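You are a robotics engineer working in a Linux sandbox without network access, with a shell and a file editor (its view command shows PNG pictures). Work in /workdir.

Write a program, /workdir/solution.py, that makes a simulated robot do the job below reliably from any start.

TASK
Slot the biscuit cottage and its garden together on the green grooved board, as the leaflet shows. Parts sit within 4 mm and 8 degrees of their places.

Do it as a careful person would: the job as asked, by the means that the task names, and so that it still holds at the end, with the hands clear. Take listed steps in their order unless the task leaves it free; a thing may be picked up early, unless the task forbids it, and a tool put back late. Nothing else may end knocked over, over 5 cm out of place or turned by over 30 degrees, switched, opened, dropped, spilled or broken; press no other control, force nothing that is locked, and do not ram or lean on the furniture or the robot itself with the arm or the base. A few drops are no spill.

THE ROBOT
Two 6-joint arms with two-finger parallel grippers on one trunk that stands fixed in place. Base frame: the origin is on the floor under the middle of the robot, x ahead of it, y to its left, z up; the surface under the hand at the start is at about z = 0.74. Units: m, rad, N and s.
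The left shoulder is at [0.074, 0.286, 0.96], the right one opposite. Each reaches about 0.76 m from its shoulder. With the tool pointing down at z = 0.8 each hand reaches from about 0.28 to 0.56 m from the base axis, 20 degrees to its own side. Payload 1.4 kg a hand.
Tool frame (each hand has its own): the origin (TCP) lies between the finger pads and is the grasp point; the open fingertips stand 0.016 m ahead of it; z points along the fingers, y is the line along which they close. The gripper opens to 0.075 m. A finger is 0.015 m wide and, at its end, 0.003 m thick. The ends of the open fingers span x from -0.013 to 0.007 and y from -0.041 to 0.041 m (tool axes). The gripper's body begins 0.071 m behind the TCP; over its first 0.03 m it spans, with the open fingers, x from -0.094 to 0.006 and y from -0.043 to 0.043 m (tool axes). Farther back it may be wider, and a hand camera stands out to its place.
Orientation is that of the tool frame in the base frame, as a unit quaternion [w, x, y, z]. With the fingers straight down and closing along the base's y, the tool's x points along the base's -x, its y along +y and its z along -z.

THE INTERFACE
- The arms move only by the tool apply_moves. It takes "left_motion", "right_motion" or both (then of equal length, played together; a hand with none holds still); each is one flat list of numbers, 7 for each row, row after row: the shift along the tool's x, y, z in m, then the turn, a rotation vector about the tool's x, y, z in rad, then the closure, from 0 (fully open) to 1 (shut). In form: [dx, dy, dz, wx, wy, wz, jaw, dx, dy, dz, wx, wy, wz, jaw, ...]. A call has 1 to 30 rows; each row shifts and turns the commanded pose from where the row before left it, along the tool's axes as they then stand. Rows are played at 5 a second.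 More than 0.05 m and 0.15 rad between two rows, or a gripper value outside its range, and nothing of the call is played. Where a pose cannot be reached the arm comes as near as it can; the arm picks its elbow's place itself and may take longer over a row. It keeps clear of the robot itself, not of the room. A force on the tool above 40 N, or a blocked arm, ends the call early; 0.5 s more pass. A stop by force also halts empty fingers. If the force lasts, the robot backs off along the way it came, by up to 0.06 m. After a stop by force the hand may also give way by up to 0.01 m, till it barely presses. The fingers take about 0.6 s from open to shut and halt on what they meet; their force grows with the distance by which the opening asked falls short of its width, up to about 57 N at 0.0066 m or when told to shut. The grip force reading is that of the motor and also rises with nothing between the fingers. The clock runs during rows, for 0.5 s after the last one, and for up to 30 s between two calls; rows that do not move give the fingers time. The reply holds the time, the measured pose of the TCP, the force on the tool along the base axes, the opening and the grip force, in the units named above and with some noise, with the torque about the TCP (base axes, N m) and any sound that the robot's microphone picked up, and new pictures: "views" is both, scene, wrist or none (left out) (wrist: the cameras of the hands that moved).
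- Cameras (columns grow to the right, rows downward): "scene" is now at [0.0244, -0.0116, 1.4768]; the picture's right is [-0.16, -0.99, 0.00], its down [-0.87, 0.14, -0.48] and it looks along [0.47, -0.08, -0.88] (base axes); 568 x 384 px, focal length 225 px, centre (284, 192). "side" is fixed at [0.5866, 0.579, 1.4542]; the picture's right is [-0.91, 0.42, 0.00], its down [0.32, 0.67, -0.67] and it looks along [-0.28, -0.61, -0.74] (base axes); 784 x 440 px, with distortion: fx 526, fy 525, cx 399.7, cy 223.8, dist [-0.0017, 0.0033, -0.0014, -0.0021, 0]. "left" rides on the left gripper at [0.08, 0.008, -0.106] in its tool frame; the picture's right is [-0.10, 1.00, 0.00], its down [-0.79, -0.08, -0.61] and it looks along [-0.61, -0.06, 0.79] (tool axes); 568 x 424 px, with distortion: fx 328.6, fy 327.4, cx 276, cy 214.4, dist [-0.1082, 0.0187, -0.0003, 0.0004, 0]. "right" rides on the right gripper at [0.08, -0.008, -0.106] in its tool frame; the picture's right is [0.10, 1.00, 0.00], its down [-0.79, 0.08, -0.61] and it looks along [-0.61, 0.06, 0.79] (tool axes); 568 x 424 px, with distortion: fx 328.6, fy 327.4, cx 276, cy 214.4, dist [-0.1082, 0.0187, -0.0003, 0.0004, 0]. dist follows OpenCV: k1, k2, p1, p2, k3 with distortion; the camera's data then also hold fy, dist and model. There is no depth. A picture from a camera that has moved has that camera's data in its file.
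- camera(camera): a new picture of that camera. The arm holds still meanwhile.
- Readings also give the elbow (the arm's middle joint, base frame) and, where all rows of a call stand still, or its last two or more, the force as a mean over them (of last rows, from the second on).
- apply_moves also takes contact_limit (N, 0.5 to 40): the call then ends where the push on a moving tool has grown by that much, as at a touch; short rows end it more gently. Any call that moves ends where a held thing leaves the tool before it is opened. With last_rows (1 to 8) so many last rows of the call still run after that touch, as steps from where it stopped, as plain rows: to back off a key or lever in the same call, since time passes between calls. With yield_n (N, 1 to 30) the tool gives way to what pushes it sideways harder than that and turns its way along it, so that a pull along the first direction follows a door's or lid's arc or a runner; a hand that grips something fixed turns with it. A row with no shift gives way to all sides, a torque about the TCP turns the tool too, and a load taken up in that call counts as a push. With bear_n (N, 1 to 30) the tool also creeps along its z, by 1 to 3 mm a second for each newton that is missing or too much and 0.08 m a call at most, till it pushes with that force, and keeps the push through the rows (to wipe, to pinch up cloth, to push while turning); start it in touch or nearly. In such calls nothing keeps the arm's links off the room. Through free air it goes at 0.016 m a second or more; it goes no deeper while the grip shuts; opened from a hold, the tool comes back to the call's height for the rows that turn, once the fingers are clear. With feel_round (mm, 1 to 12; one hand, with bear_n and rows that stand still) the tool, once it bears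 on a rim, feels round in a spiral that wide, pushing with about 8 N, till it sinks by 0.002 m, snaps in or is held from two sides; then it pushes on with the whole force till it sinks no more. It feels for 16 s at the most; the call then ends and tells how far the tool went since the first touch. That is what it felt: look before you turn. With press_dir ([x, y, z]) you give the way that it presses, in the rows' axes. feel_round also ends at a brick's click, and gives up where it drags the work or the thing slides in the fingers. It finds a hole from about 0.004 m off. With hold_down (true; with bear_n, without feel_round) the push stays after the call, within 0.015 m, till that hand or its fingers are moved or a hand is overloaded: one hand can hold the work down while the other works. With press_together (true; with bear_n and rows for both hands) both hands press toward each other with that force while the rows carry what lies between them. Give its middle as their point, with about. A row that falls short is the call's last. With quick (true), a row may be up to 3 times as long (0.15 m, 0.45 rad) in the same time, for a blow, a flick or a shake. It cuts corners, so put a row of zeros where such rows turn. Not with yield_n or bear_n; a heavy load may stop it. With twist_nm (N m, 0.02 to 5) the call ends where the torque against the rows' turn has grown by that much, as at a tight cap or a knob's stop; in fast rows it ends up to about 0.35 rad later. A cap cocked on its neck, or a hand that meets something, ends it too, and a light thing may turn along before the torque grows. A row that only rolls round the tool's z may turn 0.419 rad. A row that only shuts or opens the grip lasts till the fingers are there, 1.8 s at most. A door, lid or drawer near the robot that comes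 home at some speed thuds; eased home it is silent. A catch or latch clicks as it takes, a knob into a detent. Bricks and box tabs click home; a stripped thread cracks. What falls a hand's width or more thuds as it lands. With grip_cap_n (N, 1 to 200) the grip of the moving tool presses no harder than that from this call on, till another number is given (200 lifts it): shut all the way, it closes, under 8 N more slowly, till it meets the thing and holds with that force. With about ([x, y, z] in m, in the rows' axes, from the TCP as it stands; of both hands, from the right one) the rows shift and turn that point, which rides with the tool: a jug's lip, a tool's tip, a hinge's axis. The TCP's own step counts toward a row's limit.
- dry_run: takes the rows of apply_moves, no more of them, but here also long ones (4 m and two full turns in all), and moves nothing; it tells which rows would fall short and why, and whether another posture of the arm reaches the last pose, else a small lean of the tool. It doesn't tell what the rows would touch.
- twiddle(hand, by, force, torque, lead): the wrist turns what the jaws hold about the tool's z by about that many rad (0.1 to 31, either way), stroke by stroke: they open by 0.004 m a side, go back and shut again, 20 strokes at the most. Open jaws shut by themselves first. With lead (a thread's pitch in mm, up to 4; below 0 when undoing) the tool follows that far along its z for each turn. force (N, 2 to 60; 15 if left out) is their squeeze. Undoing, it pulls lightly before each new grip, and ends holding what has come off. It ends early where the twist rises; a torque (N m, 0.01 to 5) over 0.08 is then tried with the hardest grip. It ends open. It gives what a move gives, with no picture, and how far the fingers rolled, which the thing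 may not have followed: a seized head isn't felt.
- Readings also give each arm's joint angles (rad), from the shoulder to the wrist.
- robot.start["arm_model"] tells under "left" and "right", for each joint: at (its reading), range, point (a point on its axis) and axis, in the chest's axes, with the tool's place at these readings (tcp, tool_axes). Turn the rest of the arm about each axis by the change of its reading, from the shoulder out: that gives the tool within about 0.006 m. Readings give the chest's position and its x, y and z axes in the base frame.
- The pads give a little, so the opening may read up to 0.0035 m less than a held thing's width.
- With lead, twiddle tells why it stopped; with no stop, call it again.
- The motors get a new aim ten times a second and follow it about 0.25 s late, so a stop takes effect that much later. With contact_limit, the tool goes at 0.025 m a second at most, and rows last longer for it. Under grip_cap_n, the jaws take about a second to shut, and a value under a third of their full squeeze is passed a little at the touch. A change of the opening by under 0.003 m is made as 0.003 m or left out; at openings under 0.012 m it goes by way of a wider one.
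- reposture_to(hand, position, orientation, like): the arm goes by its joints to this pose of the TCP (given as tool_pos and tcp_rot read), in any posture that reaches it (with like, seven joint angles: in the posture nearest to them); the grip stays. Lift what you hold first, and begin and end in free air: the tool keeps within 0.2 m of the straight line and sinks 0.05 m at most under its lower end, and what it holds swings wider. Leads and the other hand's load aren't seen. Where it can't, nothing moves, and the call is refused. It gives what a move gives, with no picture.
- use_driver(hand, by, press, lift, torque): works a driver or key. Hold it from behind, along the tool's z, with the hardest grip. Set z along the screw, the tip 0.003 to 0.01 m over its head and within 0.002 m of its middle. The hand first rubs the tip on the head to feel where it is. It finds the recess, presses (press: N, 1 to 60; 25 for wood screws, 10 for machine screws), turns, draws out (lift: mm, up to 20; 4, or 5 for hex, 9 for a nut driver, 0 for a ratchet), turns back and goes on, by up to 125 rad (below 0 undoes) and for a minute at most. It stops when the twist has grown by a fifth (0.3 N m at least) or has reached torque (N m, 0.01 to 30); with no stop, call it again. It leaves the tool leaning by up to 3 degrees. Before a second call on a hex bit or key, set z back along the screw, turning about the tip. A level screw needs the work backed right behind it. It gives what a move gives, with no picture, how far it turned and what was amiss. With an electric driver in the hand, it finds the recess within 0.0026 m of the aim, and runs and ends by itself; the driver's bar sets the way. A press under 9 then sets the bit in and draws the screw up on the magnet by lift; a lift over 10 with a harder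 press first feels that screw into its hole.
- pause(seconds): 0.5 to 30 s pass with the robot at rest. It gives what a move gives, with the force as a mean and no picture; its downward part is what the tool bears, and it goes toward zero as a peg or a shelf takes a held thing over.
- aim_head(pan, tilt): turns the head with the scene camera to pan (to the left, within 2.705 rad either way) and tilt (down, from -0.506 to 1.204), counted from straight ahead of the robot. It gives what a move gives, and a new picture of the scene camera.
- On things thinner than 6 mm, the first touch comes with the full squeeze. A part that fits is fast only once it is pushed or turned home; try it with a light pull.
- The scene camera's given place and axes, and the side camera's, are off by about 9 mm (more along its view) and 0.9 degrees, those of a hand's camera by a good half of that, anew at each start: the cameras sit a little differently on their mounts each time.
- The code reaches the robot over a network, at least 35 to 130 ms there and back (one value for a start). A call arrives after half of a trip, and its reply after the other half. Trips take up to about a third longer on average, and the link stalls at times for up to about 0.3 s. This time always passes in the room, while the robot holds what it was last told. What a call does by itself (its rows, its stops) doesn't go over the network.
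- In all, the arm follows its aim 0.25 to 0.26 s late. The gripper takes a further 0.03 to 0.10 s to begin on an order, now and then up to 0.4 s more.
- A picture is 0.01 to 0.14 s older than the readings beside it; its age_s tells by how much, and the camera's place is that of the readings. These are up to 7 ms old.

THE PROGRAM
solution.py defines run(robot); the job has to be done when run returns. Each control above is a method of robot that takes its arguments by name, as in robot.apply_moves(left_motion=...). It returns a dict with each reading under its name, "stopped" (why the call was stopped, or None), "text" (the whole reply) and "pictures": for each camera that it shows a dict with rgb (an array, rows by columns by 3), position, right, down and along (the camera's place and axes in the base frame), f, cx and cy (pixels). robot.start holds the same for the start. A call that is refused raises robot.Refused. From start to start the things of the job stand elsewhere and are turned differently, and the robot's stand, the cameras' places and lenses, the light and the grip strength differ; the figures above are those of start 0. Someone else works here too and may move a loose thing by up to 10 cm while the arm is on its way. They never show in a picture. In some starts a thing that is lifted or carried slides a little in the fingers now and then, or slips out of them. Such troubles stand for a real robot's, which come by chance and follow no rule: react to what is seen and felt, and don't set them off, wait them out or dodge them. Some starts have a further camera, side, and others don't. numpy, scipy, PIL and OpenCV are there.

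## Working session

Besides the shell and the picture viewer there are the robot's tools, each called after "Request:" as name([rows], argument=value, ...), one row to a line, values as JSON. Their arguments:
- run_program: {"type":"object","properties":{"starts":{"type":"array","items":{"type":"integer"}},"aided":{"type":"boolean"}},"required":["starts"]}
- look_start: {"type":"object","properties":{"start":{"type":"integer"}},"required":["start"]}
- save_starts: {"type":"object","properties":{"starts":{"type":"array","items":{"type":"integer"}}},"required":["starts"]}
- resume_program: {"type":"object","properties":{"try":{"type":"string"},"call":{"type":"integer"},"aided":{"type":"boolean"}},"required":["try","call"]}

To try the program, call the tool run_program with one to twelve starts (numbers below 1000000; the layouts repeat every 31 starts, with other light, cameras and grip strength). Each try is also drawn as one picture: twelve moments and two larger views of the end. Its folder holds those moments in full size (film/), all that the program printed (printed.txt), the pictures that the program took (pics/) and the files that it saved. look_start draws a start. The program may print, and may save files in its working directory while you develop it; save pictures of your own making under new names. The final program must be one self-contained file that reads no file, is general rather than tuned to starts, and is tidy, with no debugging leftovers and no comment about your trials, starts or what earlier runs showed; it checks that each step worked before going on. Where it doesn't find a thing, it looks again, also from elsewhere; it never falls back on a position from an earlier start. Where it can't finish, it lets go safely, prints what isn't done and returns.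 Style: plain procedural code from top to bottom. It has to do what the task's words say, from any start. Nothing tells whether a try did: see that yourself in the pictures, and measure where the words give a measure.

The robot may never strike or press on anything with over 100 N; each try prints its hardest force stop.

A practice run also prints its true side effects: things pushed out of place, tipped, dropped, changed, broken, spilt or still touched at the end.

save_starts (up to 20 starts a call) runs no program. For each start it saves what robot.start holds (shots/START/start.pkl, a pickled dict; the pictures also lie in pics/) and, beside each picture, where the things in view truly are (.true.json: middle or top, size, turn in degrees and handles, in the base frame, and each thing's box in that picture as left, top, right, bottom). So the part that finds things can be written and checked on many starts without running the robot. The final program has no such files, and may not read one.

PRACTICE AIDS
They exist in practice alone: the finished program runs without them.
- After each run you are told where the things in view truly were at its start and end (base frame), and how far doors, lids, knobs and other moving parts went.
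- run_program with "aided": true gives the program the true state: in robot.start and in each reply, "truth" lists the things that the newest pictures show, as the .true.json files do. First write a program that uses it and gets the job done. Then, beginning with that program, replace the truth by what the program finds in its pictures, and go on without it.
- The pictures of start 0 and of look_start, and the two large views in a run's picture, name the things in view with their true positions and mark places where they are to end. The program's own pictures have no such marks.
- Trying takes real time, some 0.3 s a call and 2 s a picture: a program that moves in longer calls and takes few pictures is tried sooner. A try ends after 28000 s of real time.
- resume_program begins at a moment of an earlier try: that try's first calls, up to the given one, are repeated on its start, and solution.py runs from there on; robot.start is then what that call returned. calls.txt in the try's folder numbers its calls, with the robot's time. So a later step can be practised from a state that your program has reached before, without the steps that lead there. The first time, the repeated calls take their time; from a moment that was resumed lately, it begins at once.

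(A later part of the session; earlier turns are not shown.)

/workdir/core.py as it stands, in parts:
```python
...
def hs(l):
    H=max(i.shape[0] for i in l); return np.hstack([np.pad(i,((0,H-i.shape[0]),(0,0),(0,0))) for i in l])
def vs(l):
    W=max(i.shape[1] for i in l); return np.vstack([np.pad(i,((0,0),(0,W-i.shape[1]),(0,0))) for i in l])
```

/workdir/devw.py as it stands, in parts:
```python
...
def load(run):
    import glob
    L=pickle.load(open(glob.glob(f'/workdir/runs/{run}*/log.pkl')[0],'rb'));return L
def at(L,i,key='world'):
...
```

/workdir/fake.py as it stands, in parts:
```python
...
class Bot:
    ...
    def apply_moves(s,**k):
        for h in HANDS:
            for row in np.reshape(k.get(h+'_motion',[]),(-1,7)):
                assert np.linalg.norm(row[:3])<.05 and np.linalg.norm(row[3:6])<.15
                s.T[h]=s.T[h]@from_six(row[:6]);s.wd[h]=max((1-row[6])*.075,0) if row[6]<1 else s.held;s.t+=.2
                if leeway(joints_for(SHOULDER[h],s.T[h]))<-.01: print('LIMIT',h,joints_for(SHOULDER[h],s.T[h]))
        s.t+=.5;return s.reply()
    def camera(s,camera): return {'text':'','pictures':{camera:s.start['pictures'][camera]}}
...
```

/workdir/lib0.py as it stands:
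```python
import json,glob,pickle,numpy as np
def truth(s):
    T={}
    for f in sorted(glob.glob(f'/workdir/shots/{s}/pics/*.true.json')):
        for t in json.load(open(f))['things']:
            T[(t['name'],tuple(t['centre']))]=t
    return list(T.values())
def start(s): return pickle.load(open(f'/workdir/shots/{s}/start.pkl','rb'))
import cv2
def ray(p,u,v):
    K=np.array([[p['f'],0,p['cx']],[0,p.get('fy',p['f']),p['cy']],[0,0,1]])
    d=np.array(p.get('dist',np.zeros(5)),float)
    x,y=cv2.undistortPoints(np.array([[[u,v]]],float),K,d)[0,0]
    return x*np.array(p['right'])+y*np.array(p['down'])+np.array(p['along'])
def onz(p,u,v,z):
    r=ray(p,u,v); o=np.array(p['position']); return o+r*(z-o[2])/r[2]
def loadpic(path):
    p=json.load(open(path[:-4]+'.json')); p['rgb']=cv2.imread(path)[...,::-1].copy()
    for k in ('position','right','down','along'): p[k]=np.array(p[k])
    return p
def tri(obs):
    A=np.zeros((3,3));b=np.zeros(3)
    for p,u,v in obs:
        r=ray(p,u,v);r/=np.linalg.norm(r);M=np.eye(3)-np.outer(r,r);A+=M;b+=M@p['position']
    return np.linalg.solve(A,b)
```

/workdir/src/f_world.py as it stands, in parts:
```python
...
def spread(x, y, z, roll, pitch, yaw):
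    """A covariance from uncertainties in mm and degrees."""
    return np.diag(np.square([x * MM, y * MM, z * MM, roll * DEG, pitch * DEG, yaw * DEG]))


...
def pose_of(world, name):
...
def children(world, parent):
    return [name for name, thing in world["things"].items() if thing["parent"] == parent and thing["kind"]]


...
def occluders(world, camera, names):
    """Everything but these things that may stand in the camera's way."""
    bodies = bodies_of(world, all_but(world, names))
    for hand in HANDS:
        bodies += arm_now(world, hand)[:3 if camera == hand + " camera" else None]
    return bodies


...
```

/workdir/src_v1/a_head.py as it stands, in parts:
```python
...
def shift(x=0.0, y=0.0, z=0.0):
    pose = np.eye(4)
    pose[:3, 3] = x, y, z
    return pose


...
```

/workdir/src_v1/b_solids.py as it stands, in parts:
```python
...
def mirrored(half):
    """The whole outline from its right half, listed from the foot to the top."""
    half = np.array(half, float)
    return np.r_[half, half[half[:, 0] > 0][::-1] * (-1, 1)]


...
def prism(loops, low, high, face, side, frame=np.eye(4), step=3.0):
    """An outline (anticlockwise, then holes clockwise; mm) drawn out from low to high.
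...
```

Request:
resume_program(try="019_start9", call=156)

```text
start 9: the program ran to its end; ended at 541 s after 183 calls; force stops 0; side effects: cot gable2 broken; picture: runs/025_start9/film.png
truly, at the start (base frame, m): grooved board middle [0.454, 0.017, 0.747], turned 7.0 degrees; wall biscuit middle [0.543, 0.256, 0.778], turned -100.0 degrees; wall biscuit middle [0.502, 0.264, 0.778], turned -100.0 degrees; gable biscuit middle [0.626, 0.241, 0.807], turned -100.0 degrees; gable biscuit middle [0.585, 0.248, 0.807], turned -100.0 degrees; cleft tree biscuit middle [0.57, -0.34, 0.784], turned -77.0 degrees; pointed tree biscuit middle [0.594, -0.24, 0.793], turned -77.0 degrees; frog biscuit middle [0.55, -0.25, 0.775], turned -77.0 degrees; toadstool biscuit middle [0.526, -0.349, 0.772], turned -77.0 degrees; fence biscuit middle [0.482, -0.359, 0.767], turned -77.0 degrees; fence biscuit middle [0.462, -0.269, 0.767], turned -77.0 degrees; fence biscuit middle [0.438, -0.369, 0.767], turned -77.0 degrees; fence biscuit middle [0.418, -0.279, 0.767], turned -77.0 degrees; gate biscuit middle [0.506, -0.26, 0.771], turned -77.0 degrees; roof biscuit middle [0.421, 0.218, 0.744], turned -95.0 degrees; roof biscuit middle [0.318, 0.258, 0.744], turned -77.0 degrees
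truly, at the end (base frame, m): grooved board middle [0.453, 0.017, 0.747], turned 7.0 degrees; wall biscuit middle [0.44, 0.051, 0.775], turned -83.0 degrees; wall biscuit middle [0.368, 0.042, 0.775], turned -83.0 degrees; gable biscuit middle [0.626, 0.241, 0.807], turned -100.0 degrees; gable biscuit middle [0.585, 0.251, 0.807], turned -100.0 degrees; cleft tree biscuit middle [0.529, 0.081, 0.781], turned 7.0 degrees; pointed tree biscuit middle [0.528, 0.081, 0.79], turned -83.0 degrees; frog biscuit middle [0.549, -0.25, 0.775], turned -77.0 degrees; toadstool biscuit middle [0.525, -0.35, 0.772], turned -77.0 degrees; fence biscuit middle [0.481, -0.359, 0.767], turned -77.0 degrees; fence biscuit middle [0.461, -0.27, 0.767], turned -77.0 degrees; fence biscuit middle [0.438, -0.369, 0.767], turned -77.0 degrees; fence biscuit middle [0.417, -0.28, 0.767], turned -77.0 degrees; gate biscuit middle [0.505, -0.26, 0.771], turned -77.0 degrees; roof biscuit middle [0.421, 0.218, 0.744], turned -95.0 degrees; roof biscuit middle [0.318, 0.258, 0.744], turned -77.0 degrees
0.024
8.0 8.1/0 8.1/0 8.4/0 9.0/0 8.1/0 8.1/0 8.1/0 8.4/0 8.7/0 7.8/3 8.1/2 8.1/0 hold 8.1/0 8.1/1
7.6 8.1/0 8.1/0 8.1/0 8.4/0 7.8/6 7.8/2 8.1/1 8.1/0 8.1/0 8.1/0 8.1/0 8.4/0 hold 8.4/0 8.4/0
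7.3 7.8/5 7.5/0 7.2/0 6.9/4 8.1/0 8.1/0 8.1/0 7.2/4 8.1/0 8.4/0 7.2/3 8.1/0 hold 8.1/0 8.1/0
7.0 6.9/4 6.9/5 7.8/0 7.8/0 6.0/36 7.2/0 6.6/0 7.5/0 6.9/0 7.8/0 7.5/0 7.2/0 hold 7.2/0 7.2/0
6.8 6.6/1 7.2/0 6.6/0 7.5/0 6.9/0 6.6/4 7.2/0 6.6/2 7.2/0 6.6/1 7.5/0 6.9/0 hold 6.9/0 6.9/0
6.6 6.6/5 7.2/0 6.6/3 7.2/0 6.6/1 7.2/0 6.6/0 7.5/0 6.6/0 7.5/0 6.9/0 6.6/4 hold 6.6/4 6.6/4
7.3 7.2/0 8.1/0 6.6/2 7.2/0 6.6/1 7.2/0 6.6/0 7.5/0 6.9/0 7.8/0 7.5/0 6.9/0 hold 6.9/0 6.9/0
```

```bash
cd /workdir && cat > v/t4.py <<'E'
import sys;sys.path.insert(0,'/workdir')
from devw import *
for run in ('019_start9','019_start21','019_start0'):
    L=load(run);S=set()
    for e in L:
        for t in e.get('truth') or []: S.add((t['name'],tuple(t['size'])))
    print(run,sorted(S))
    print(' '.join('%d:%.1f/%.0f'%(e['call'],e['world']['reading'][h+'_grip_width']*1e3,e['world']['reading'][h+'_gripper_force']) for e in L for h in HANDS if children(e['world'],h) and e['world']['reading'][h+'_grip_width']<.012))
E
OMP_NUM_THREADS=1 python3 v/t4.py; ls runs/024_start9/film runs/024_start9/pics | tail -30
```

```text
019_start9 [('cleft tree biscuit', (0.072, 0.008, 0.072)), ('fence biscuit', (0.068, 0.008, 0.038)), ('frog biscuit', (0.054, 0.008, 0.054)), ('gable biscuit', (0.112, 0.008, 0.118)), ('gate biscuit', (0.044, 0.008, 0.046)), ('grooved board', (0.29, 0.215, 0.014)), ('pointed tree biscuit', (0.072, 0.008, 0.09)), ('roof biscuit', (0.112, 0.008, 0.058)), ('toadstool biscuit', (0.044, 0.008, 0.048)), ('wall biscuit', (0.108, 0.008, 0.06))]
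56:7.2/14 57:7.2/14 67:7.2/14 84:7.5/14 85:7.5/14 91:7.5/14 105:7.5/13 106:7.5/13 112:7.5/13 163:7.8/9 164:7.8/9 179:7.8/9 195:7.5/12 196:7.5/12 217:7.5/12 218:7.5/12 233:7.5/12 237:7.5/12 238:7.5/12 257:7.5/12 258:7.5/12 272:7.5/12
019_start21 [('cleft tree biscuit', (0.072, 0.008, 0.072)), ('fence biscuit', (0.068, 0.008, 0.038)), ('frog biscuit', (0.054, 0.008, 0.054)), ('gable biscuit', (0.112, 0.008, 0.118)), ('gate biscuit', (0.044, 0.008, 0.046)), ('grooved board', (0.29, 0.215, 0.014)), ('pointed tree biscuit', (0.072, 0.008, 0.09)), ('roof biscuit', (0.112, 0.008, 0.058)), ('toadstool biscuit', (0.044, 0.008, 0.048)), ('wall biscuit', (0.108, 0.008, 0.06))]
91:6.3/36 92:6.3/36 104:6.3/36 105:6.3/36 112:6.3/36 127:7.5/14 128:7.5/14 140:6.3/36 141:6.3/36 155:6.3/36 156:6.3/36 172:6.3/36 173:6.3/36 186:6.3/36 187:6.3/36 201:6.3/36 202:6.3/36 219:6.3/36 220:6.3/36 236:6.3/36 237:6.3/36 244:6.3/36 263:6.5/7 264:6.5/7 272:6.5/7 355:6.5/36 356:6.5/36 364:6.3/36 365:6.3/36 383:6.3/36 384:6.3/36 388:6.3/36 389:6.3/36 400:6.3/36 401:6.3/36 404:6.3/36 405:6.3/36 422:6.3/36 423:6.3/36 433:6.3/36 434:6.3/36 452:6.3/36 453:6.3/36 457:6.3/36 458:6.3/36 473:6.5/36 474:6.5/36 488:6.5/36 489:6.5/36 509:6.5/37 510:6.5/37 522:6.5/36 523:6.5/36 536:6.5/36 537:6.5/36
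019_start0 [('cleft tree biscuit', (0.072, 0.008, 0.072)), ('fence biscuit', (0.068, 0.008, 0.038)), ('frog biscuit', (0.054, 0.008, 0.054)), ('gable biscuit', (0.112, 0.008, 0.118)), ('gate biscuit', (0.044, 0.008, 0.046)), ('grooved board', (0.29, 0.215, 0.014)), ('pointed tree biscuit', (0.072, 0.008, 0.09)), ('roof biscuit', (0.112, 0.008, 0.058)), ('toadstool biscuit', (0.044, 0.008, 0.048)), ('wall biscuit', (0.108, 0.008, 0.06))]
57:6.5/9 70:6.5/9 71:6.5/9 80:6.5/9 104:5.9/38 105:5.9/38 119:5.9/37 136:6.5/10 137:6.5/10 146:6.5/9 163:7.3/16 164:7.3/16 179:7.3/15 199:6.5/9 200:6.5/9 219:6.5/9 235:6.2/40 257:5.9/40 282:5.9/40 308:5.9/40 334:5.9/40 345:5.9/40 373:5.9/39 374:5.9/39 395:5.9/40 398:5.9/40 419:5.9/40 554:6.5/38 555:6.5/38 570:6.5/38 571:6.5/38 579:6.5/37 724:5.4/36 725:5.4/36 732:5.4/37 755:6.2/37 756:6.2/37 769:5.9/37 785:6.2/38 786:6.2/38 794:6.2/38 808:6.2/7 809:6.2/7 821:6.2/6 822:6.2/6 828:6.2/6
runs/024_start9/film:
00_106s.png
01_124s.png
02_140s.png
03_158s.png
04_182s.png
05_203s.png
06_226s.png
07_252s.png
08_280s.png
09_312s.png
10_347s.png
11_382s.pngls: cannot access 'runs/024_start9/pics': No such file or directory
```

```bash
cd /workdir && cat > v/t5.py <<'E'
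import sys;sys.path.insert(0,'/workdir')
from devw import *
L=load(sys.argv[1])
for a in sys.argv[2:]:
    i,n=a.split(':');i=int(i);n=n.replace('_',' ');w,v=at(L,i,'after');k=w['things'][n]['kind'];out=[]
    for s in (.94,.96,.98,1,1.02):
        sol=[prism([mirrored(HALF_OUTLINES[k])*(s,1)],-4,4,ICING.get(k,'biscuit'),'biscuit',UPRIGHT,2.5)]
        fr=pose_of(w,n);r=fit(v,[{'pose':fr,'solids':sol}],occluders(w,v['camera'],[n]),fr@shift(z=.06),spread(3,4,3,3,2,2))
        out.append('%.2f: %.2f %s'%(s,r['share'],(r['six']*[1e3,1e3,1e3,57,57,57]).round(1)[[1,2,3]]))
    print(i,v['camera'][:5],n,' | '.join(out))
E
grep -n "pic .* gable 3" runs/019_start9/dev.txt | cut -c1-60;OMP_NUM_THREADS=1 python3 v/t5.py 019_start9 38:gable_3 39:gable_3 43:gable_4 44:gable_4 46:gable_4 50:gable_4 51:gable_4 53:gable_4
```

```text
177: 401    pic 38 right gable 3 0.85 rel 2.1 own [ 0.4  3.3
179: 403    pic 39 left  gable 3 0.68 rel 1.7 own [0.3 1.3 0
183: 428    pic 40 right gable 3 0.71 rel 3.1 own [-0.  -0.1
186: 434    pic 41 right gable 3 0.78 rel 0.3 own [ 0.2 -0.1
38 right gable 3 0.94: 0.77 [ 9.6  2.8 -3.9] | 0.96: 0.82 [ 6.   1.8 -2.5] | 0.98: 0.84 [ 2.5  0.8 -1. ] | 1.00: 0.85 [-0.6 -0.2  0.4] | 1.02: 0.77 [-4.  -1.2  2.1]
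39 left  gable 3 0.94: 0.63 [-6.7  4.8  2.8] | 0.96: 0.69 [-3.7  2.5  1.5] | 0.98: 0.70 [-0.7  0.2  0.3] | 1.00: 0.68 [ 2.2 -2.1 -0.9] | 1.02: 0.65 [ 5.1 -4.5 -2. ]
43 right gable 4 0.94: 0.82 [ 8.3  3.7 -2.8] | 0.96: 0.88 [ 5.3  2.4 -1.9] | 0.98: 0.88 [ 2.1  0.9 -0.7] | 1.00: 0.84 [-0.8 -0.5  0.4] | 1.02: 0.79 [-2.9 -1.5  1.3]
44 left  gable 4 0.94: 0.54 [-3.5  3.8  2. ] | 0.96: 0.63 [-0.3  1.8  0.5] | 0.98: 0.63 [ 2.9 -0.  -0.8] | 1.00: 0.60 [ 5.8 -1.9 -1.9] | 1.02: 0.51 [ 8.6 -3.6 -3.1]
46 left  gable 4 0.94: 0.59 [-4.4  3.6 -1.7] | 0.96: 0.64 [-1.6  2.  -1.8] | 0.98: 0.64 [ 1.6  0.1 -3.1] | 1.00: 0.62 [ 4.5 -1.7 -4.3] | 1.02: 0.51 [ 7.  -2.7 -2.9]
50 right gable 4 0.94: 0.68 [10.4  4.9 -4.2] | 0.96: 0.73 [ 6.9  3.4 -3.2] | 0.98: 0.76 [ 3.4  1.6 -1.9] | 1.00: 0.77 [ 0.  -0.  -0.5] | 1.02: 0.77 [-3.5 -1.6  0.8]
51 left  gable 4 0.94: 0.59 [-4.4  4.1  0.1] | 0.96: 0.65 [-1.2  2.4 -0.9] | 0.98: 0.65 [ 1.9  0.6 -2.2] | 1.00: 0.65 [ 4.8 -1.3 -3.4] | 1.02: 0.52 [ 7.  -2.7 -4.5]
53 right gable 4 0.94: 0.76 [ 9.7  8.2 -3.1] | 0.96: 0.81 [ 6.3  5.3 -2.3] | 0.98: 0.81 [ 2.8  2.4 -1.4] | 1.00: 0.83 [-0.4 -0.5  0.3] | 1.02: 0.83 [-3.9 -3.4  1.3]
```

```bash
cd /workdir && cat > solution.py <<'E'
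import numpy as np,pickle
def run(robot):
    P=[]
    def go(l,**k):
        r=robot.apply_moves(left_motion=sum([[0,0,0,0,0,0,1-op/75] for op in l],[]),**k)
        return '%.1f/%.0f'%(r['left_grip_width']*1e3,r['left_gripper_force'])
    def pic(t): P.append((t,robot.camera(camera='left')['pictures']['left']['rgb']));print(t)
    pic('fresh')
    pic(go([14],grip_cap_n=200))
    for a in (8.0,7.6,7.2,6.8,6.4,5.4,0):
        t=' '.join([(go([12.5]),go([a,a]))[1] for i in range(4)]);go([14]);pic('%g: %s'%(a,t))
    pickle.dump(P,open('P.pkl','wb'))
E
```

```text
(no output)
```

Request:
resume_program(try="019_start9", call=156)

```text
start 9: the program ran to its end; ended at 404 s after 73 calls; force stops 0; side effects: cot gable2 broken; picture: runs/026_start9/film.png
truly, at the start (base frame, m): grooved board middle [0.454, 0.017, 0.747], turned 7.0 degrees; wall biscuit middle [0.543, 0.256, 0.778], turned -100.0 degrees; wall biscuit middle [0.502, 0.264, 0.778], turned -100.0 degrees; gable biscuit middle [0.626, 0.241, 0.807], turned -100.0 degrees; gable biscuit middle [0.585, 0.248, 0.807], turned -100.0 degrees; cleft tree biscuit middle [0.57, -0.34, 0.784], turned -77.0 degrees; pointed tree biscuit middle [0.594, -0.24, 0.793], turned -77.0 degrees; frog biscuit middle [0.55, -0.25, 0.775], turned -77.0 degrees; toadstool biscuit middle [0.526, -0.349, 0.772], turned -77.0 degrees; fence biscuit middle [0.482, -0.359, 0.767], turned -77.0 degrees; fence biscuit middle [0.462, -0.269, 0.767], turned -77.0 degrees; fence biscuit middle [0.438, -0.369, 0.767], turned -77.0 degrees; fence biscuit middle [0.418, -0.279, 0.767], turned -77.0 degrees; gate biscuit middle [0.506, -0.26, 0.771], turned -77.0 degrees; roof biscuit middle [0.421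, 0.218, 0.744], turned -95.0 degrees; roof biscuit middle [0.318, 0.258, 0.744], turned -77.0 degrees
truly, at the end (base frame, m): grooved board middle [0.453, 0.017, 0.747], turned 7.0 degrees; wall biscuit middle [0.44, 0.051, 0.775], turned -83.0 degrees; wall biscuit middle [0.368, 0.042, 0.775], turned -83.0 degrees; gable biscuit middle [0.626, 0.241, 0.807], turned -100.0 degrees; gable biscuit middle [0.585, 0.25, 0.807], turned -100.0 degrees; cleft tree biscuit middle [0.529, 0.081, 0.781], turned 7.0 degrees; pointed tree biscuit middle [0.528, 0.081, 0.79], turned -83.0 degrees; frog biscuit middle [0.549, -0.25, 0.775], turned -77.0 degrees; toadstool biscuit middle [0.525, -0.35, 0.772], turned -77.0 degrees; fence biscuit middle [0.481, -0.359, 0.767], turned -77.0 degrees; fence biscuit middle [0.461, -0.27, 0.767], turned -77.0 degrees; fence biscuit middle [0.438, -0.369, 0.767], turned -77.0 degrees; fence biscuit middle [0.417, -0.28, 0.767], turned -77.0 degrees; gate biscuit middle [0.505, -0.26, 0.771], turned -77.0 degrees; roof biscuit middle [0.421, 0.218, 0.744], turned -95.0 degrees; roof biscuit middle [0.318, 0.258, 0.744], turned -77.0 degrees
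fresh
14.1/0
8: 8.1/0 8.1/0 8.4/0 9.0/0
7.6: 8.1/1 7.8/0 7.5/0 7.2/2
7.2: 7.2/4 8.1/0 7.2/4 8.1/0
6.8: 7.2/4 7.2/5 6.9/4 6.9/5
6.4: 6.9/6 6.9/5 6.9/5 6.9/6
5.4: 4.5/54 5.1/3 6.0/0 6.3/0
0: 3.6/54 3.0/54 3.0/54 3.0/54
```

Request:
resume_program(try="019_start9", call=77)

```text
start 9: the program ran to its end; ended at 268 s after 73 calls; force stops 0; side effects: cot wall2 broken; picture: runs/027_start9/film.png
truly, at the start (base frame, m): grooved board middle [0.454, 0.017, 0.747], turned 7.0 degrees; wall biscuit middle [0.543, 0.256, 0.778], turned -100.0 degrees; wall biscuit middle [0.502, 0.264, 0.778], turned -100.0 degrees; gable biscuit middle [0.626, 0.241, 0.807], turned -100.0 degrees; gable biscuit middle [0.585, 0.248, 0.807], turned -100.0 degrees; cleft tree biscuit middle [0.57, -0.34, 0.784], turned -77.0 degrees; pointed tree biscuit middle [0.594, -0.24, 0.793], turned -77.0 degrees; frog biscuit middle [0.55, -0.25, 0.775], turned -77.0 degrees; toadstool biscuit middle [0.526, -0.349, 0.772], turned -77.0 degrees; fence biscuit middle [0.482, -0.359, 0.767], turned -77.0 degrees; fence biscuit middle [0.462, -0.269, 0.767], turned -77.0 degrees; fence biscuit middle [0.438, -0.369, 0.767], turned -77.0 degrees; fence biscuit middle [0.418, -0.279, 0.767], turned -77.0 degrees; gate biscuit middle [0.506, -0.26, 0.771], turned -77.0 degrees; roof biscuit middle [0.421, 0.218, 0.744], turned -95.0 degrees; roof biscuit middle [0.318, 0.258, 0.744], turned -77.0 degrees
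truly, at the end (base frame, m): grooved board middle [0.453, 0.017, 0.747], turned 7.0 degrees; wall biscuit middle [0.542, 0.256, 0.778], turned -100.0 degrees; wall biscuit middle [0.501, 0.264, 0.778], turned -100.0 degrees; gable biscuit middle [0.624, 0.242, 0.807], turned -100.0 degrees; gable biscuit middle [0.583, 0.249, 0.807], turned -100.0 degrees; cleft tree biscuit middle [0.528, 0.081, 0.781], turned 7.0 degrees; pointed tree biscuit middle [0.594, -0.24, 0.793], turned -77.0 degrees; frog biscuit middle [0.55, -0.25, 0.775], turned -77.0 degrees; toadstool biscuit middle [0.526, -0.349, 0.772], turned -77.0 degrees; fence biscuit middle [0.482, -0.359, 0.767], turned -77.0 degrees; fence biscuit middle [0.462, -0.27, 0.767], turned -77.0 degrees; fence biscuit middle [0.438, -0.369, 0.767], turned -77.0 degrees; fence biscuit middle [0.418, -0.279, 0.767], turned -77.0 degrees; gate biscuit middle [0.506, -0.26, 0.771], turned -77.0 degrees; roof biscuit middle [0.421, 0.218, 0.744], turned -95.0 degrees; roof biscuit middle [0.318, 0.258, 0.744], turned -77.0 degrees
fresh
14.4/0
8: 8.7/0 7.2/0 8.4/0 9.0/0
7.6: 8.1/0 7.8/0 7.8/0 7.5/0
7.2: 7.2/0 6.9/3 7.8/0 7.5/0
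6.8: 7.2/0 6.9/3 7.8/0 7.5/0
6.4: 5.1/39 6.0/0 6.0/0 5.7/0
5.4: 5.7/0 5.7/1 5.7/0 5.7/0
0: 3.9/54 3.3/55 3.0/54 3.0/54
```

```bash
cd /workdir && cat > v/t6.py <<'E'
import sys;sys.path.insert(0,'/workdir')
from devw import *
rows=[]
for r,c in(('026',(60,424,110,460)),('027',(150,424,215,375))):
    P=pickle.load(open(f'runs/{r}_start9/P.pkl','rb'));l=[]
    for t,im in P:
        im=im[::-1,::-1,::-1].copy();im=im[424-c[1]:424-c[0],568-c[3]:568-c[2]].copy()
        if r=='027': im=cv2.resize(im,None,fx=1.1,fy=1.1)
        cv2.putText(im,t[:4],(3,14),0,.5,(0,0,255));l.append(im)
    rows+=[hs(l[:5]),hs(l[5:])] if r=='026' else [hs(l)]
cv2.imwrite('v/t6.png',vs(rows))
E
python3 v/t6.py
```

```text
(no output)
```

View /workdir/v/t6.png

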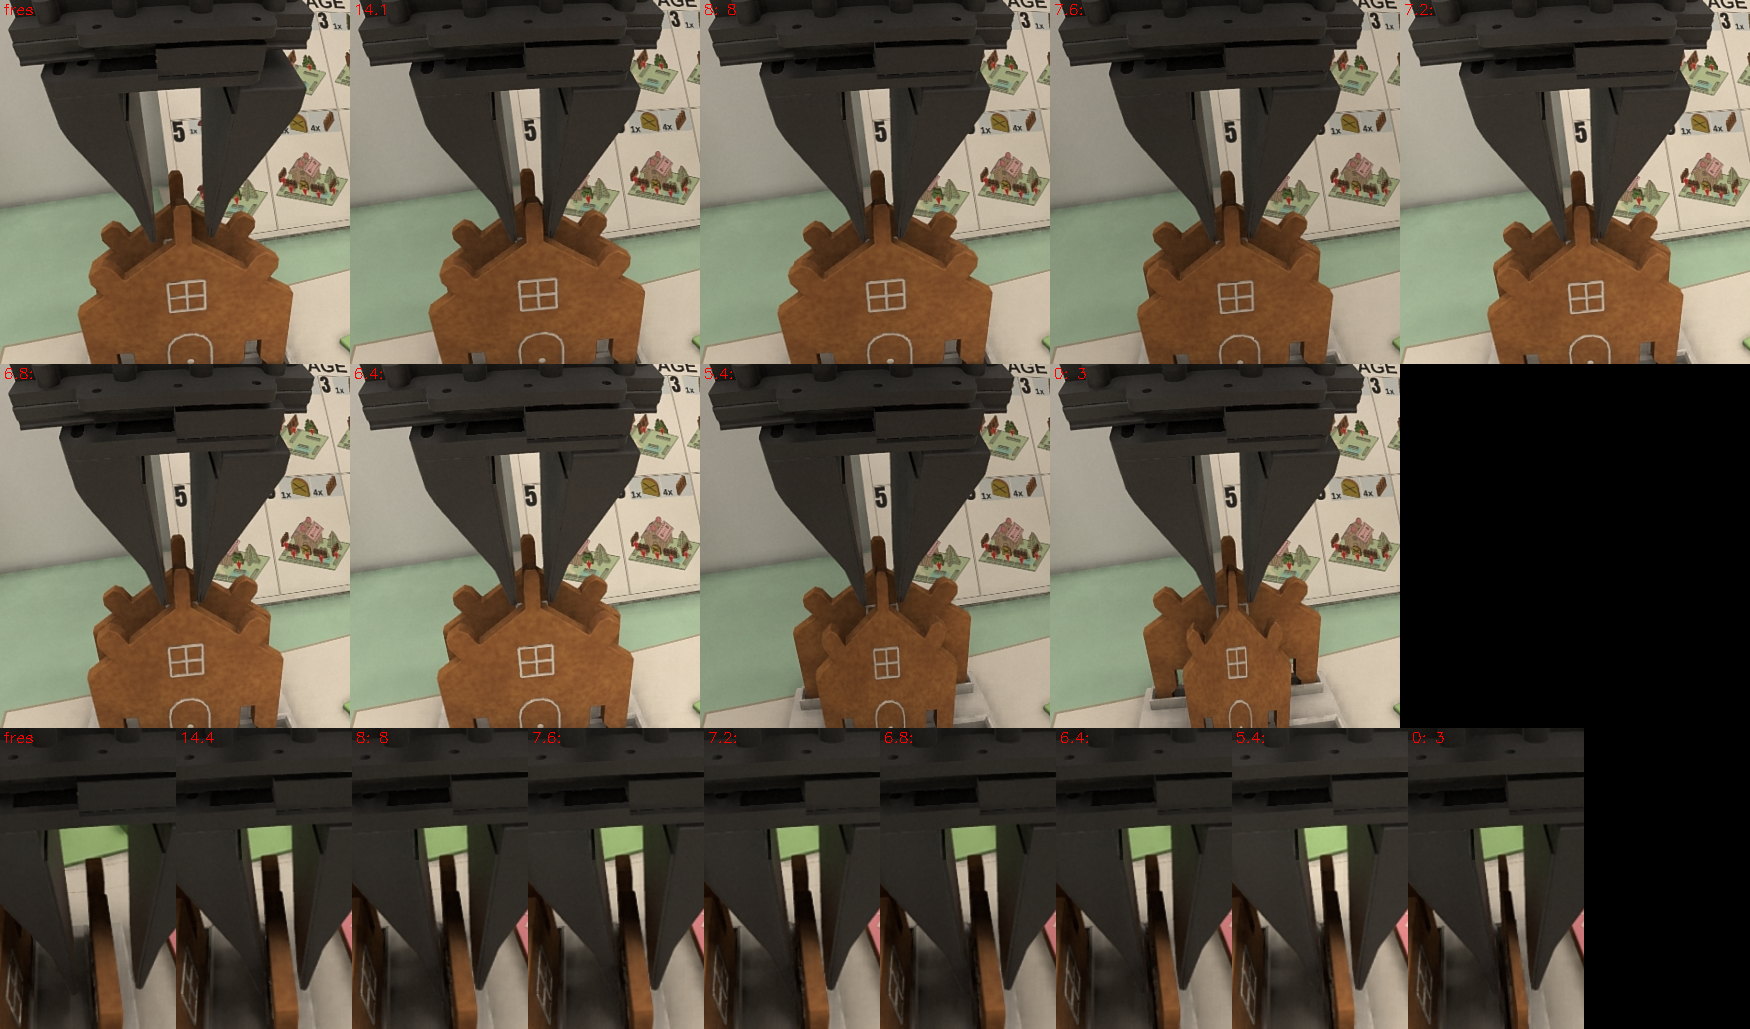

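```bash
cd /workdir
cat > solution.py <<'E'
import numpy as np
def run(robot):
    def go(op,dz=0,n=1,**k):
        t=robot.apply_moves(left_motion=[0,0,dz,0,0,0,1-op/75]*n,**k)
        return t
    f=lambda r:'%.1f/%.0f'%(r['left_grip_width']*1e3,r['left_gripper_force'])
    for a in (7,13):
      out=[]
      for s in (75,72,69,66,63,60,57,54,50,45,40,30,20):
        t0=go(s,-.002,2)['t'];r=go(a,.004);r2=go(a)
        out.append('%d:%s(%.2f)>%s'%(s,f(r),r['t']-t0,f(r2)))
      print(a,*out)
    for cap in (4,12):
      out=[]
      for s in (60,50,40,34,30,27,24,21,18,15,12.5):
        t0=go(s,-.002,4,grip_cap_n=cap)['t'];r=go(0,.008);r2=go(0)
        out.append('%d:%s(%.2f)>%s'%(s,f(r),r['t']-t0,f(r2)))
      print('cap',cap,*out)
    for cap in (200,4,12):
      out=[]
      for a in (0,3,5,7,9,11,13):
        t0=go(24,0,2,grip_cap_n=cap)['t'];r=go(a)
        out.append('%d:%s(%.2f)'%(a,f(r),r['t']-t0))
      print('time cap',cap,*out)
E
```

```text
(no output)
```

Request:
run_program(starts=[21])

```text
start 21: the program ran to its end; ended at 206 s after 186 calls; force stops 0; side effects: none; picture: runs/028_start21/film.png
truly, at the start (base frame, m): grooved board middle [0.379, -0.068, 0.747], turned -95.0 degrees; wall biscuit middle [0.439, 0.207, 0.778], turned -89.0 degrees; wall biscuit middle [0.397, 0.207, 0.778], turned -89.0 degrees; gable biscuit middle [0.523, 0.209, 0.807], turned -89.0 degrees; gable biscuit middle [0.481, 0.208, 0.807], turned -89.0 degrees; cleft tree biscuit middle [0.385, -0.386, 0.784], turned -93.0 degrees; pointed tree biscuit middle [0.434, -0.297, 0.793], turned -93.0 degrees; frog biscuit middle [0.389, -0.295, 0.775], turned -93.0 degrees; toadstool biscuit middle [0.34, -0.384, 0.772], turned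 -93.0 degrees; fence biscuit middle [0.295, -0.382, 0.767], turned -93.0 degrees; fence biscuit middle [0.299, -0.29, 0.767], turned -93.0 degrees; fence biscuit middle [0.25, -0.38, 0.767], turned -93.0 degrees; fence biscuit middle [0.254, -0.288, 0.767], turned -93.0 degrees; gate biscuit middle [0.344, -0.292, 0.771], turned -93.0 degrees; roof biscuit middle [0.308, 0.2, 0.744], turned -87.0 degrees; roof biscuit middle [0.213, 0.204, 0.744], turned -86.0 degrees
truly, at the end (base frame, m): grooved board middle [0.379, -0.068, 0.747], turned -95.0 degrees; wall biscuit middle [0.439, 0.207, 0.778], turned -89.0 degrees; wall biscuit middle [0.397, 0.207, 0.778], turned -89.0 degrees; gable biscuit middle [0.523, 0.209, 0.807], turned -89.0 degrees; gable biscuit middle [0.481, 0.208, 0.807], turned -89.0 degrees; cleft tree biscuit middle [0.385, -0.386, 0.784], turned -93.0 degrees; pointed tree biscuit middle [0.434, -0.297, 0.793], turned -93.0 degrees; frog biscuit middle [0.389, -0.295, 0.775], turned -93.0 degrees; toadstool biscuit middle [0.34, -0.384, 0.772], turned -93.0 degrees; fence biscuit middle [0.295, -0.382, 0.767], turned -93.0 degrees; fence biscuit middle [0.299, -0.29, 0.767], turned -93.0 degrees; fence biscuit middle [0.25, -0.38, 0.767], turned -93.0 degrees; fence biscuit middle [0.254, -0.288, 0.767], turned -93.0 degrees; gate biscuit middle [0.344, -0.292, 0.771], turned -93.0 degrees; roof biscuit middle [0.308, 0.2, 0.744], turned -87.0 degrees; roof biscuit middle [0.213, 0.204, 0.744], turned -86.0 degrees
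7 75:6.0/0(1.20)>6.0/0 72:7.0/0(1.20)>7.0/0 69:6.7/0(0.80)>6.7/0 66:6.0/0(1.30)>6.0/0 63:6.5/0(1.30)>6.5/0 60:6.0/0(1.30)>6.0/0 57:6.5/0(1.20)>6.5/0 54:7.5/0(1.20)>7.5/0 50:7.0/0(1.20)>7.0/0 45:6.3/0(1.20)>6.3/0 40:6.5/0(0.80)>6.5/0 30:6.7/0(1.30)>6.7/0 20:7.5/0(0.80)>7.5/0
13 75:13.0/0(1.30)>13.0/0 72:13.0/0(1.20)>13.0/0 69:12.5/0(1.20)>12.5/0 66:13.5/0(1.20)>13.5/0 63:13.0/0(1.20)>13.0/0 60:12.5/0(1.30)>12.5/0 57:12.5/0(1.30)>12.5/0 54:12.5/0(1.30)>12.5/0 50:12.5/0(0.80)>12.5/0 45:12.5/0(0.80)>12.5/0 40:12.5/0(1.30)>12.5/0 30:12.5/0(0.80)>12.5/0 20:12.5/0(1.30)>12.5/0
cap 4 60:44.2/0(1.30)>32.3/0 50:25.3/0(1.80)>13.2/0 40:22.7/0(1.30)>10.7/0 34:14.0/0(1.40)>0.0/33 30:20.0/0(0.80)>6.0/0 27:12.0/0(1.30)>0.0/0 24:14.0/0(0.80)>0.0/10 21:0.0/39(1.40)>0.0/39 18:0.0/10(1.30)>0.0/10 15:0.0/0(1.20)>0.0/0 12:0.0/0(1.20)>0.0/0
cap 12 60:40.0/0(1.50)>27.0/0 50:38.0/0(0.90)>20.0/0 40:31.0/0(0.80)>19.0/0 34:22.2/0(0.90)>10.3/0 30:12.3/0(1.30)>1.0/0 27:0.5/0(1.60)>0.5/0 24:0.0/39(1.50)>0.0/39 21:0.0/0(1.20)>0.0/0 18:0.0/40(1.30)>0.0/39 15:0.0/0(0.80)>0.0/0 12:0.0/29(1.30)>0.0/29
time cap 200 0:0.0/39(1.00) 3:2.0/0(1.00) 5:6.0/0(0.90) 7:6.0/0(0.90) 9:8.0/0(1.00) 11:11.0/0(0.80) 13:13.0/0(0.90)
time cap 4 0:0.0/10(2.00) 3:4.0/0(2.30) 5:6.0/0(1.80) 7:6.0/0(1.70) 9:8.0/0(2.10) 11:11.0/0(1.40) 13:12.0/0(1.20)
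time cap 12 0:0.0/0(1.90) 3:2.5/0(2.30) 5:7.5/0(1.60) 7:8.8/0(1.60) 9:14.7/0(1.50) 11:11.8/0(1.10) 13:11.8/0(1.90)
```

```bash
cd /workdir && cat > v/peg.py <<'E'
import numpy as np
def rig(robot):
    def go(l,**k):
        r=robot.apply_moves(left_motion=sum([[0,0,0,0,0,0,1-op/75] for op in l],[]),**k)
        return '%.1f/%.0f'%(r['left_grip_width']*1e3,r['left_gripper_force'])
    def wid():
        im=robot.camera(camera='left')['pictures']['left']['rgb'][::-1,::-1].astype(float)[318:330,160:430]
        q=np.log((im[...,0]+8)/(im[...,2]+8));return np.clip((q-.35)/.5,0,1).sum(1).mean()
    return go,wid
E
cat > solution.py <<'E'
import sys;sys.path.insert(0,'/workdir/v')
from peg import *
def run(robot):
    go,wid=rig(robot);w0=wid();print(w0)
    for cap,a in ((3,7.0),(3,6.0),(6,6.0),(3,0)):
        out=[]
        for s in (13,13.5,14,14.5,15,18):
            go([s+4],grip_cap_n=200);go([s]);x=go([a,a],grip_cap_n=cap);out.append('%s:%.1f%%'%(x,100*(1-wid()/w0)))
        print(cap,a,*out)
E
```

```text
(no output)
```

Request:
resume_program(try="019_start9", call=156)

```text
start 9: the program ran to its end; ended at 425 s after 97 calls; force stops 0; side effects: cot gable2 broken; cot gable2 is still touched; picture: runs/029_start9/film.png
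truly, at the start (base frame, m): grooved board middle [0.454, 0.017, 0.747], turned 7.0 degrees; wall biscuit middle [0.543, 0.256, 0.778], turned -100.0 degrees; wall biscuit middle [0.502, 0.264, 0.778], turned -100.0 degrees; gable biscuit middle [0.626, 0.241, 0.807], turned -100.0 degrees; gable biscuit middle [0.585, 0.248, 0.807], turned -100.0 degrees; cleft tree biscuit middle [0.57, -0.34, 0.784], turned -77.0 degrees; pointed tree biscuit middle [0.594, -0.24, 0.793], turned -77.0 degrees; frog biscuit middle [0.55, -0.25, 0.775], turned -77.0 degrees; toadstool biscuit middle [0.526, -0.349, 0.772], turned -77.0 degrees; fence biscuit middle [0.482, -0.359, 0.767], turned -77.0 degrees; fence biscuit middle [0.462, -0.269, 0.767], turned -77.0 degrees; fence biscuit middle [0.438, -0.369, 0.767], turned -77.0 degrees; fence biscuit middle [0.418, -0.279, 0.767], turned -77.0 degrees; gate biscuit middle [0.506, -0.26, 0.771], turned -77.0 degrees; roof biscuit middle [0.421, 0.218, 0.744], turned -95.0 degrees; roof biscuit middle [0.318, 0.258, 0.744], turned -77.0 degrees
truly, at the end (base frame, m): grooved board middle [0.453, 0.017, 0.747], turned 7.0 degrees; wall biscuit middle [0.44, 0.051, 0.775], turned -83.0 degrees; wall biscuit middle [0.368, 0.042, 0.775], turned -83.0 degrees; gable biscuit middle [0.627, 0.241, 0.807], turned -100.0 degrees; gable biscuit middle [0.586, 0.25, 0.807], turned -100.0 degrees; cleft tree biscuit middle [0.529, 0.081, 0.781], turned 7.0 degrees; pointed tree biscuit middle [0.528, 0.081, 0.79], turned -83.0 degrees; frog biscuit middle [0.549, -0.25, 0.775], turned -77.0 degrees; toadstool biscuit middle [0.525, -0.35, 0.772], turned -77.0 degrees; fence biscuit middle [0.481, -0.359, 0.767], turned -77.0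 degrees; fence biscuit middle [0.461, -0.27, 0.767], turned -77.0 degrees; fence biscuit middle [0.438, -0.369, 0.767], turned -77.0 degrees; fence biscuit middle [0.417, -0.28, 0.767], turned -77.0 degrees; gate biscuit middle [0.505, -0.26, 0.771], turned -77.0 degrees; roof biscuit middle [0.421, 0.218, 0.744], turned -95.0 degrees; roof biscuit middle [0.318, 0.258, 0.744], turned -77.0 degrees
208.43191578532014
3 7.0 7.2/1:6.4% 6.9/3:9.9% 7.2/0:10.3% 6.9/5:11.4% 7.8/0:10.5% 6.9/8:11.8%
3 6.0 6.0/35:18.4% 6.6/2:18.0% 6.3/7:18.6% 6.3/9:18.7% 4.8/42:24.8% 5.7/1:24.9%
6 6.0 6.6/0:24.8% 5.7/1:24.9% 6.6/0:26.0% 7.5/0:26.1% 6.9/0:26.1% 5.7/1:26.1%
3 0 5.1/7:28.7% 5.1/7:28.7% 5.1/6:28.9% 5.1/6:28.9% 4.8/7:29.2% 4.8/7:29.5%
```

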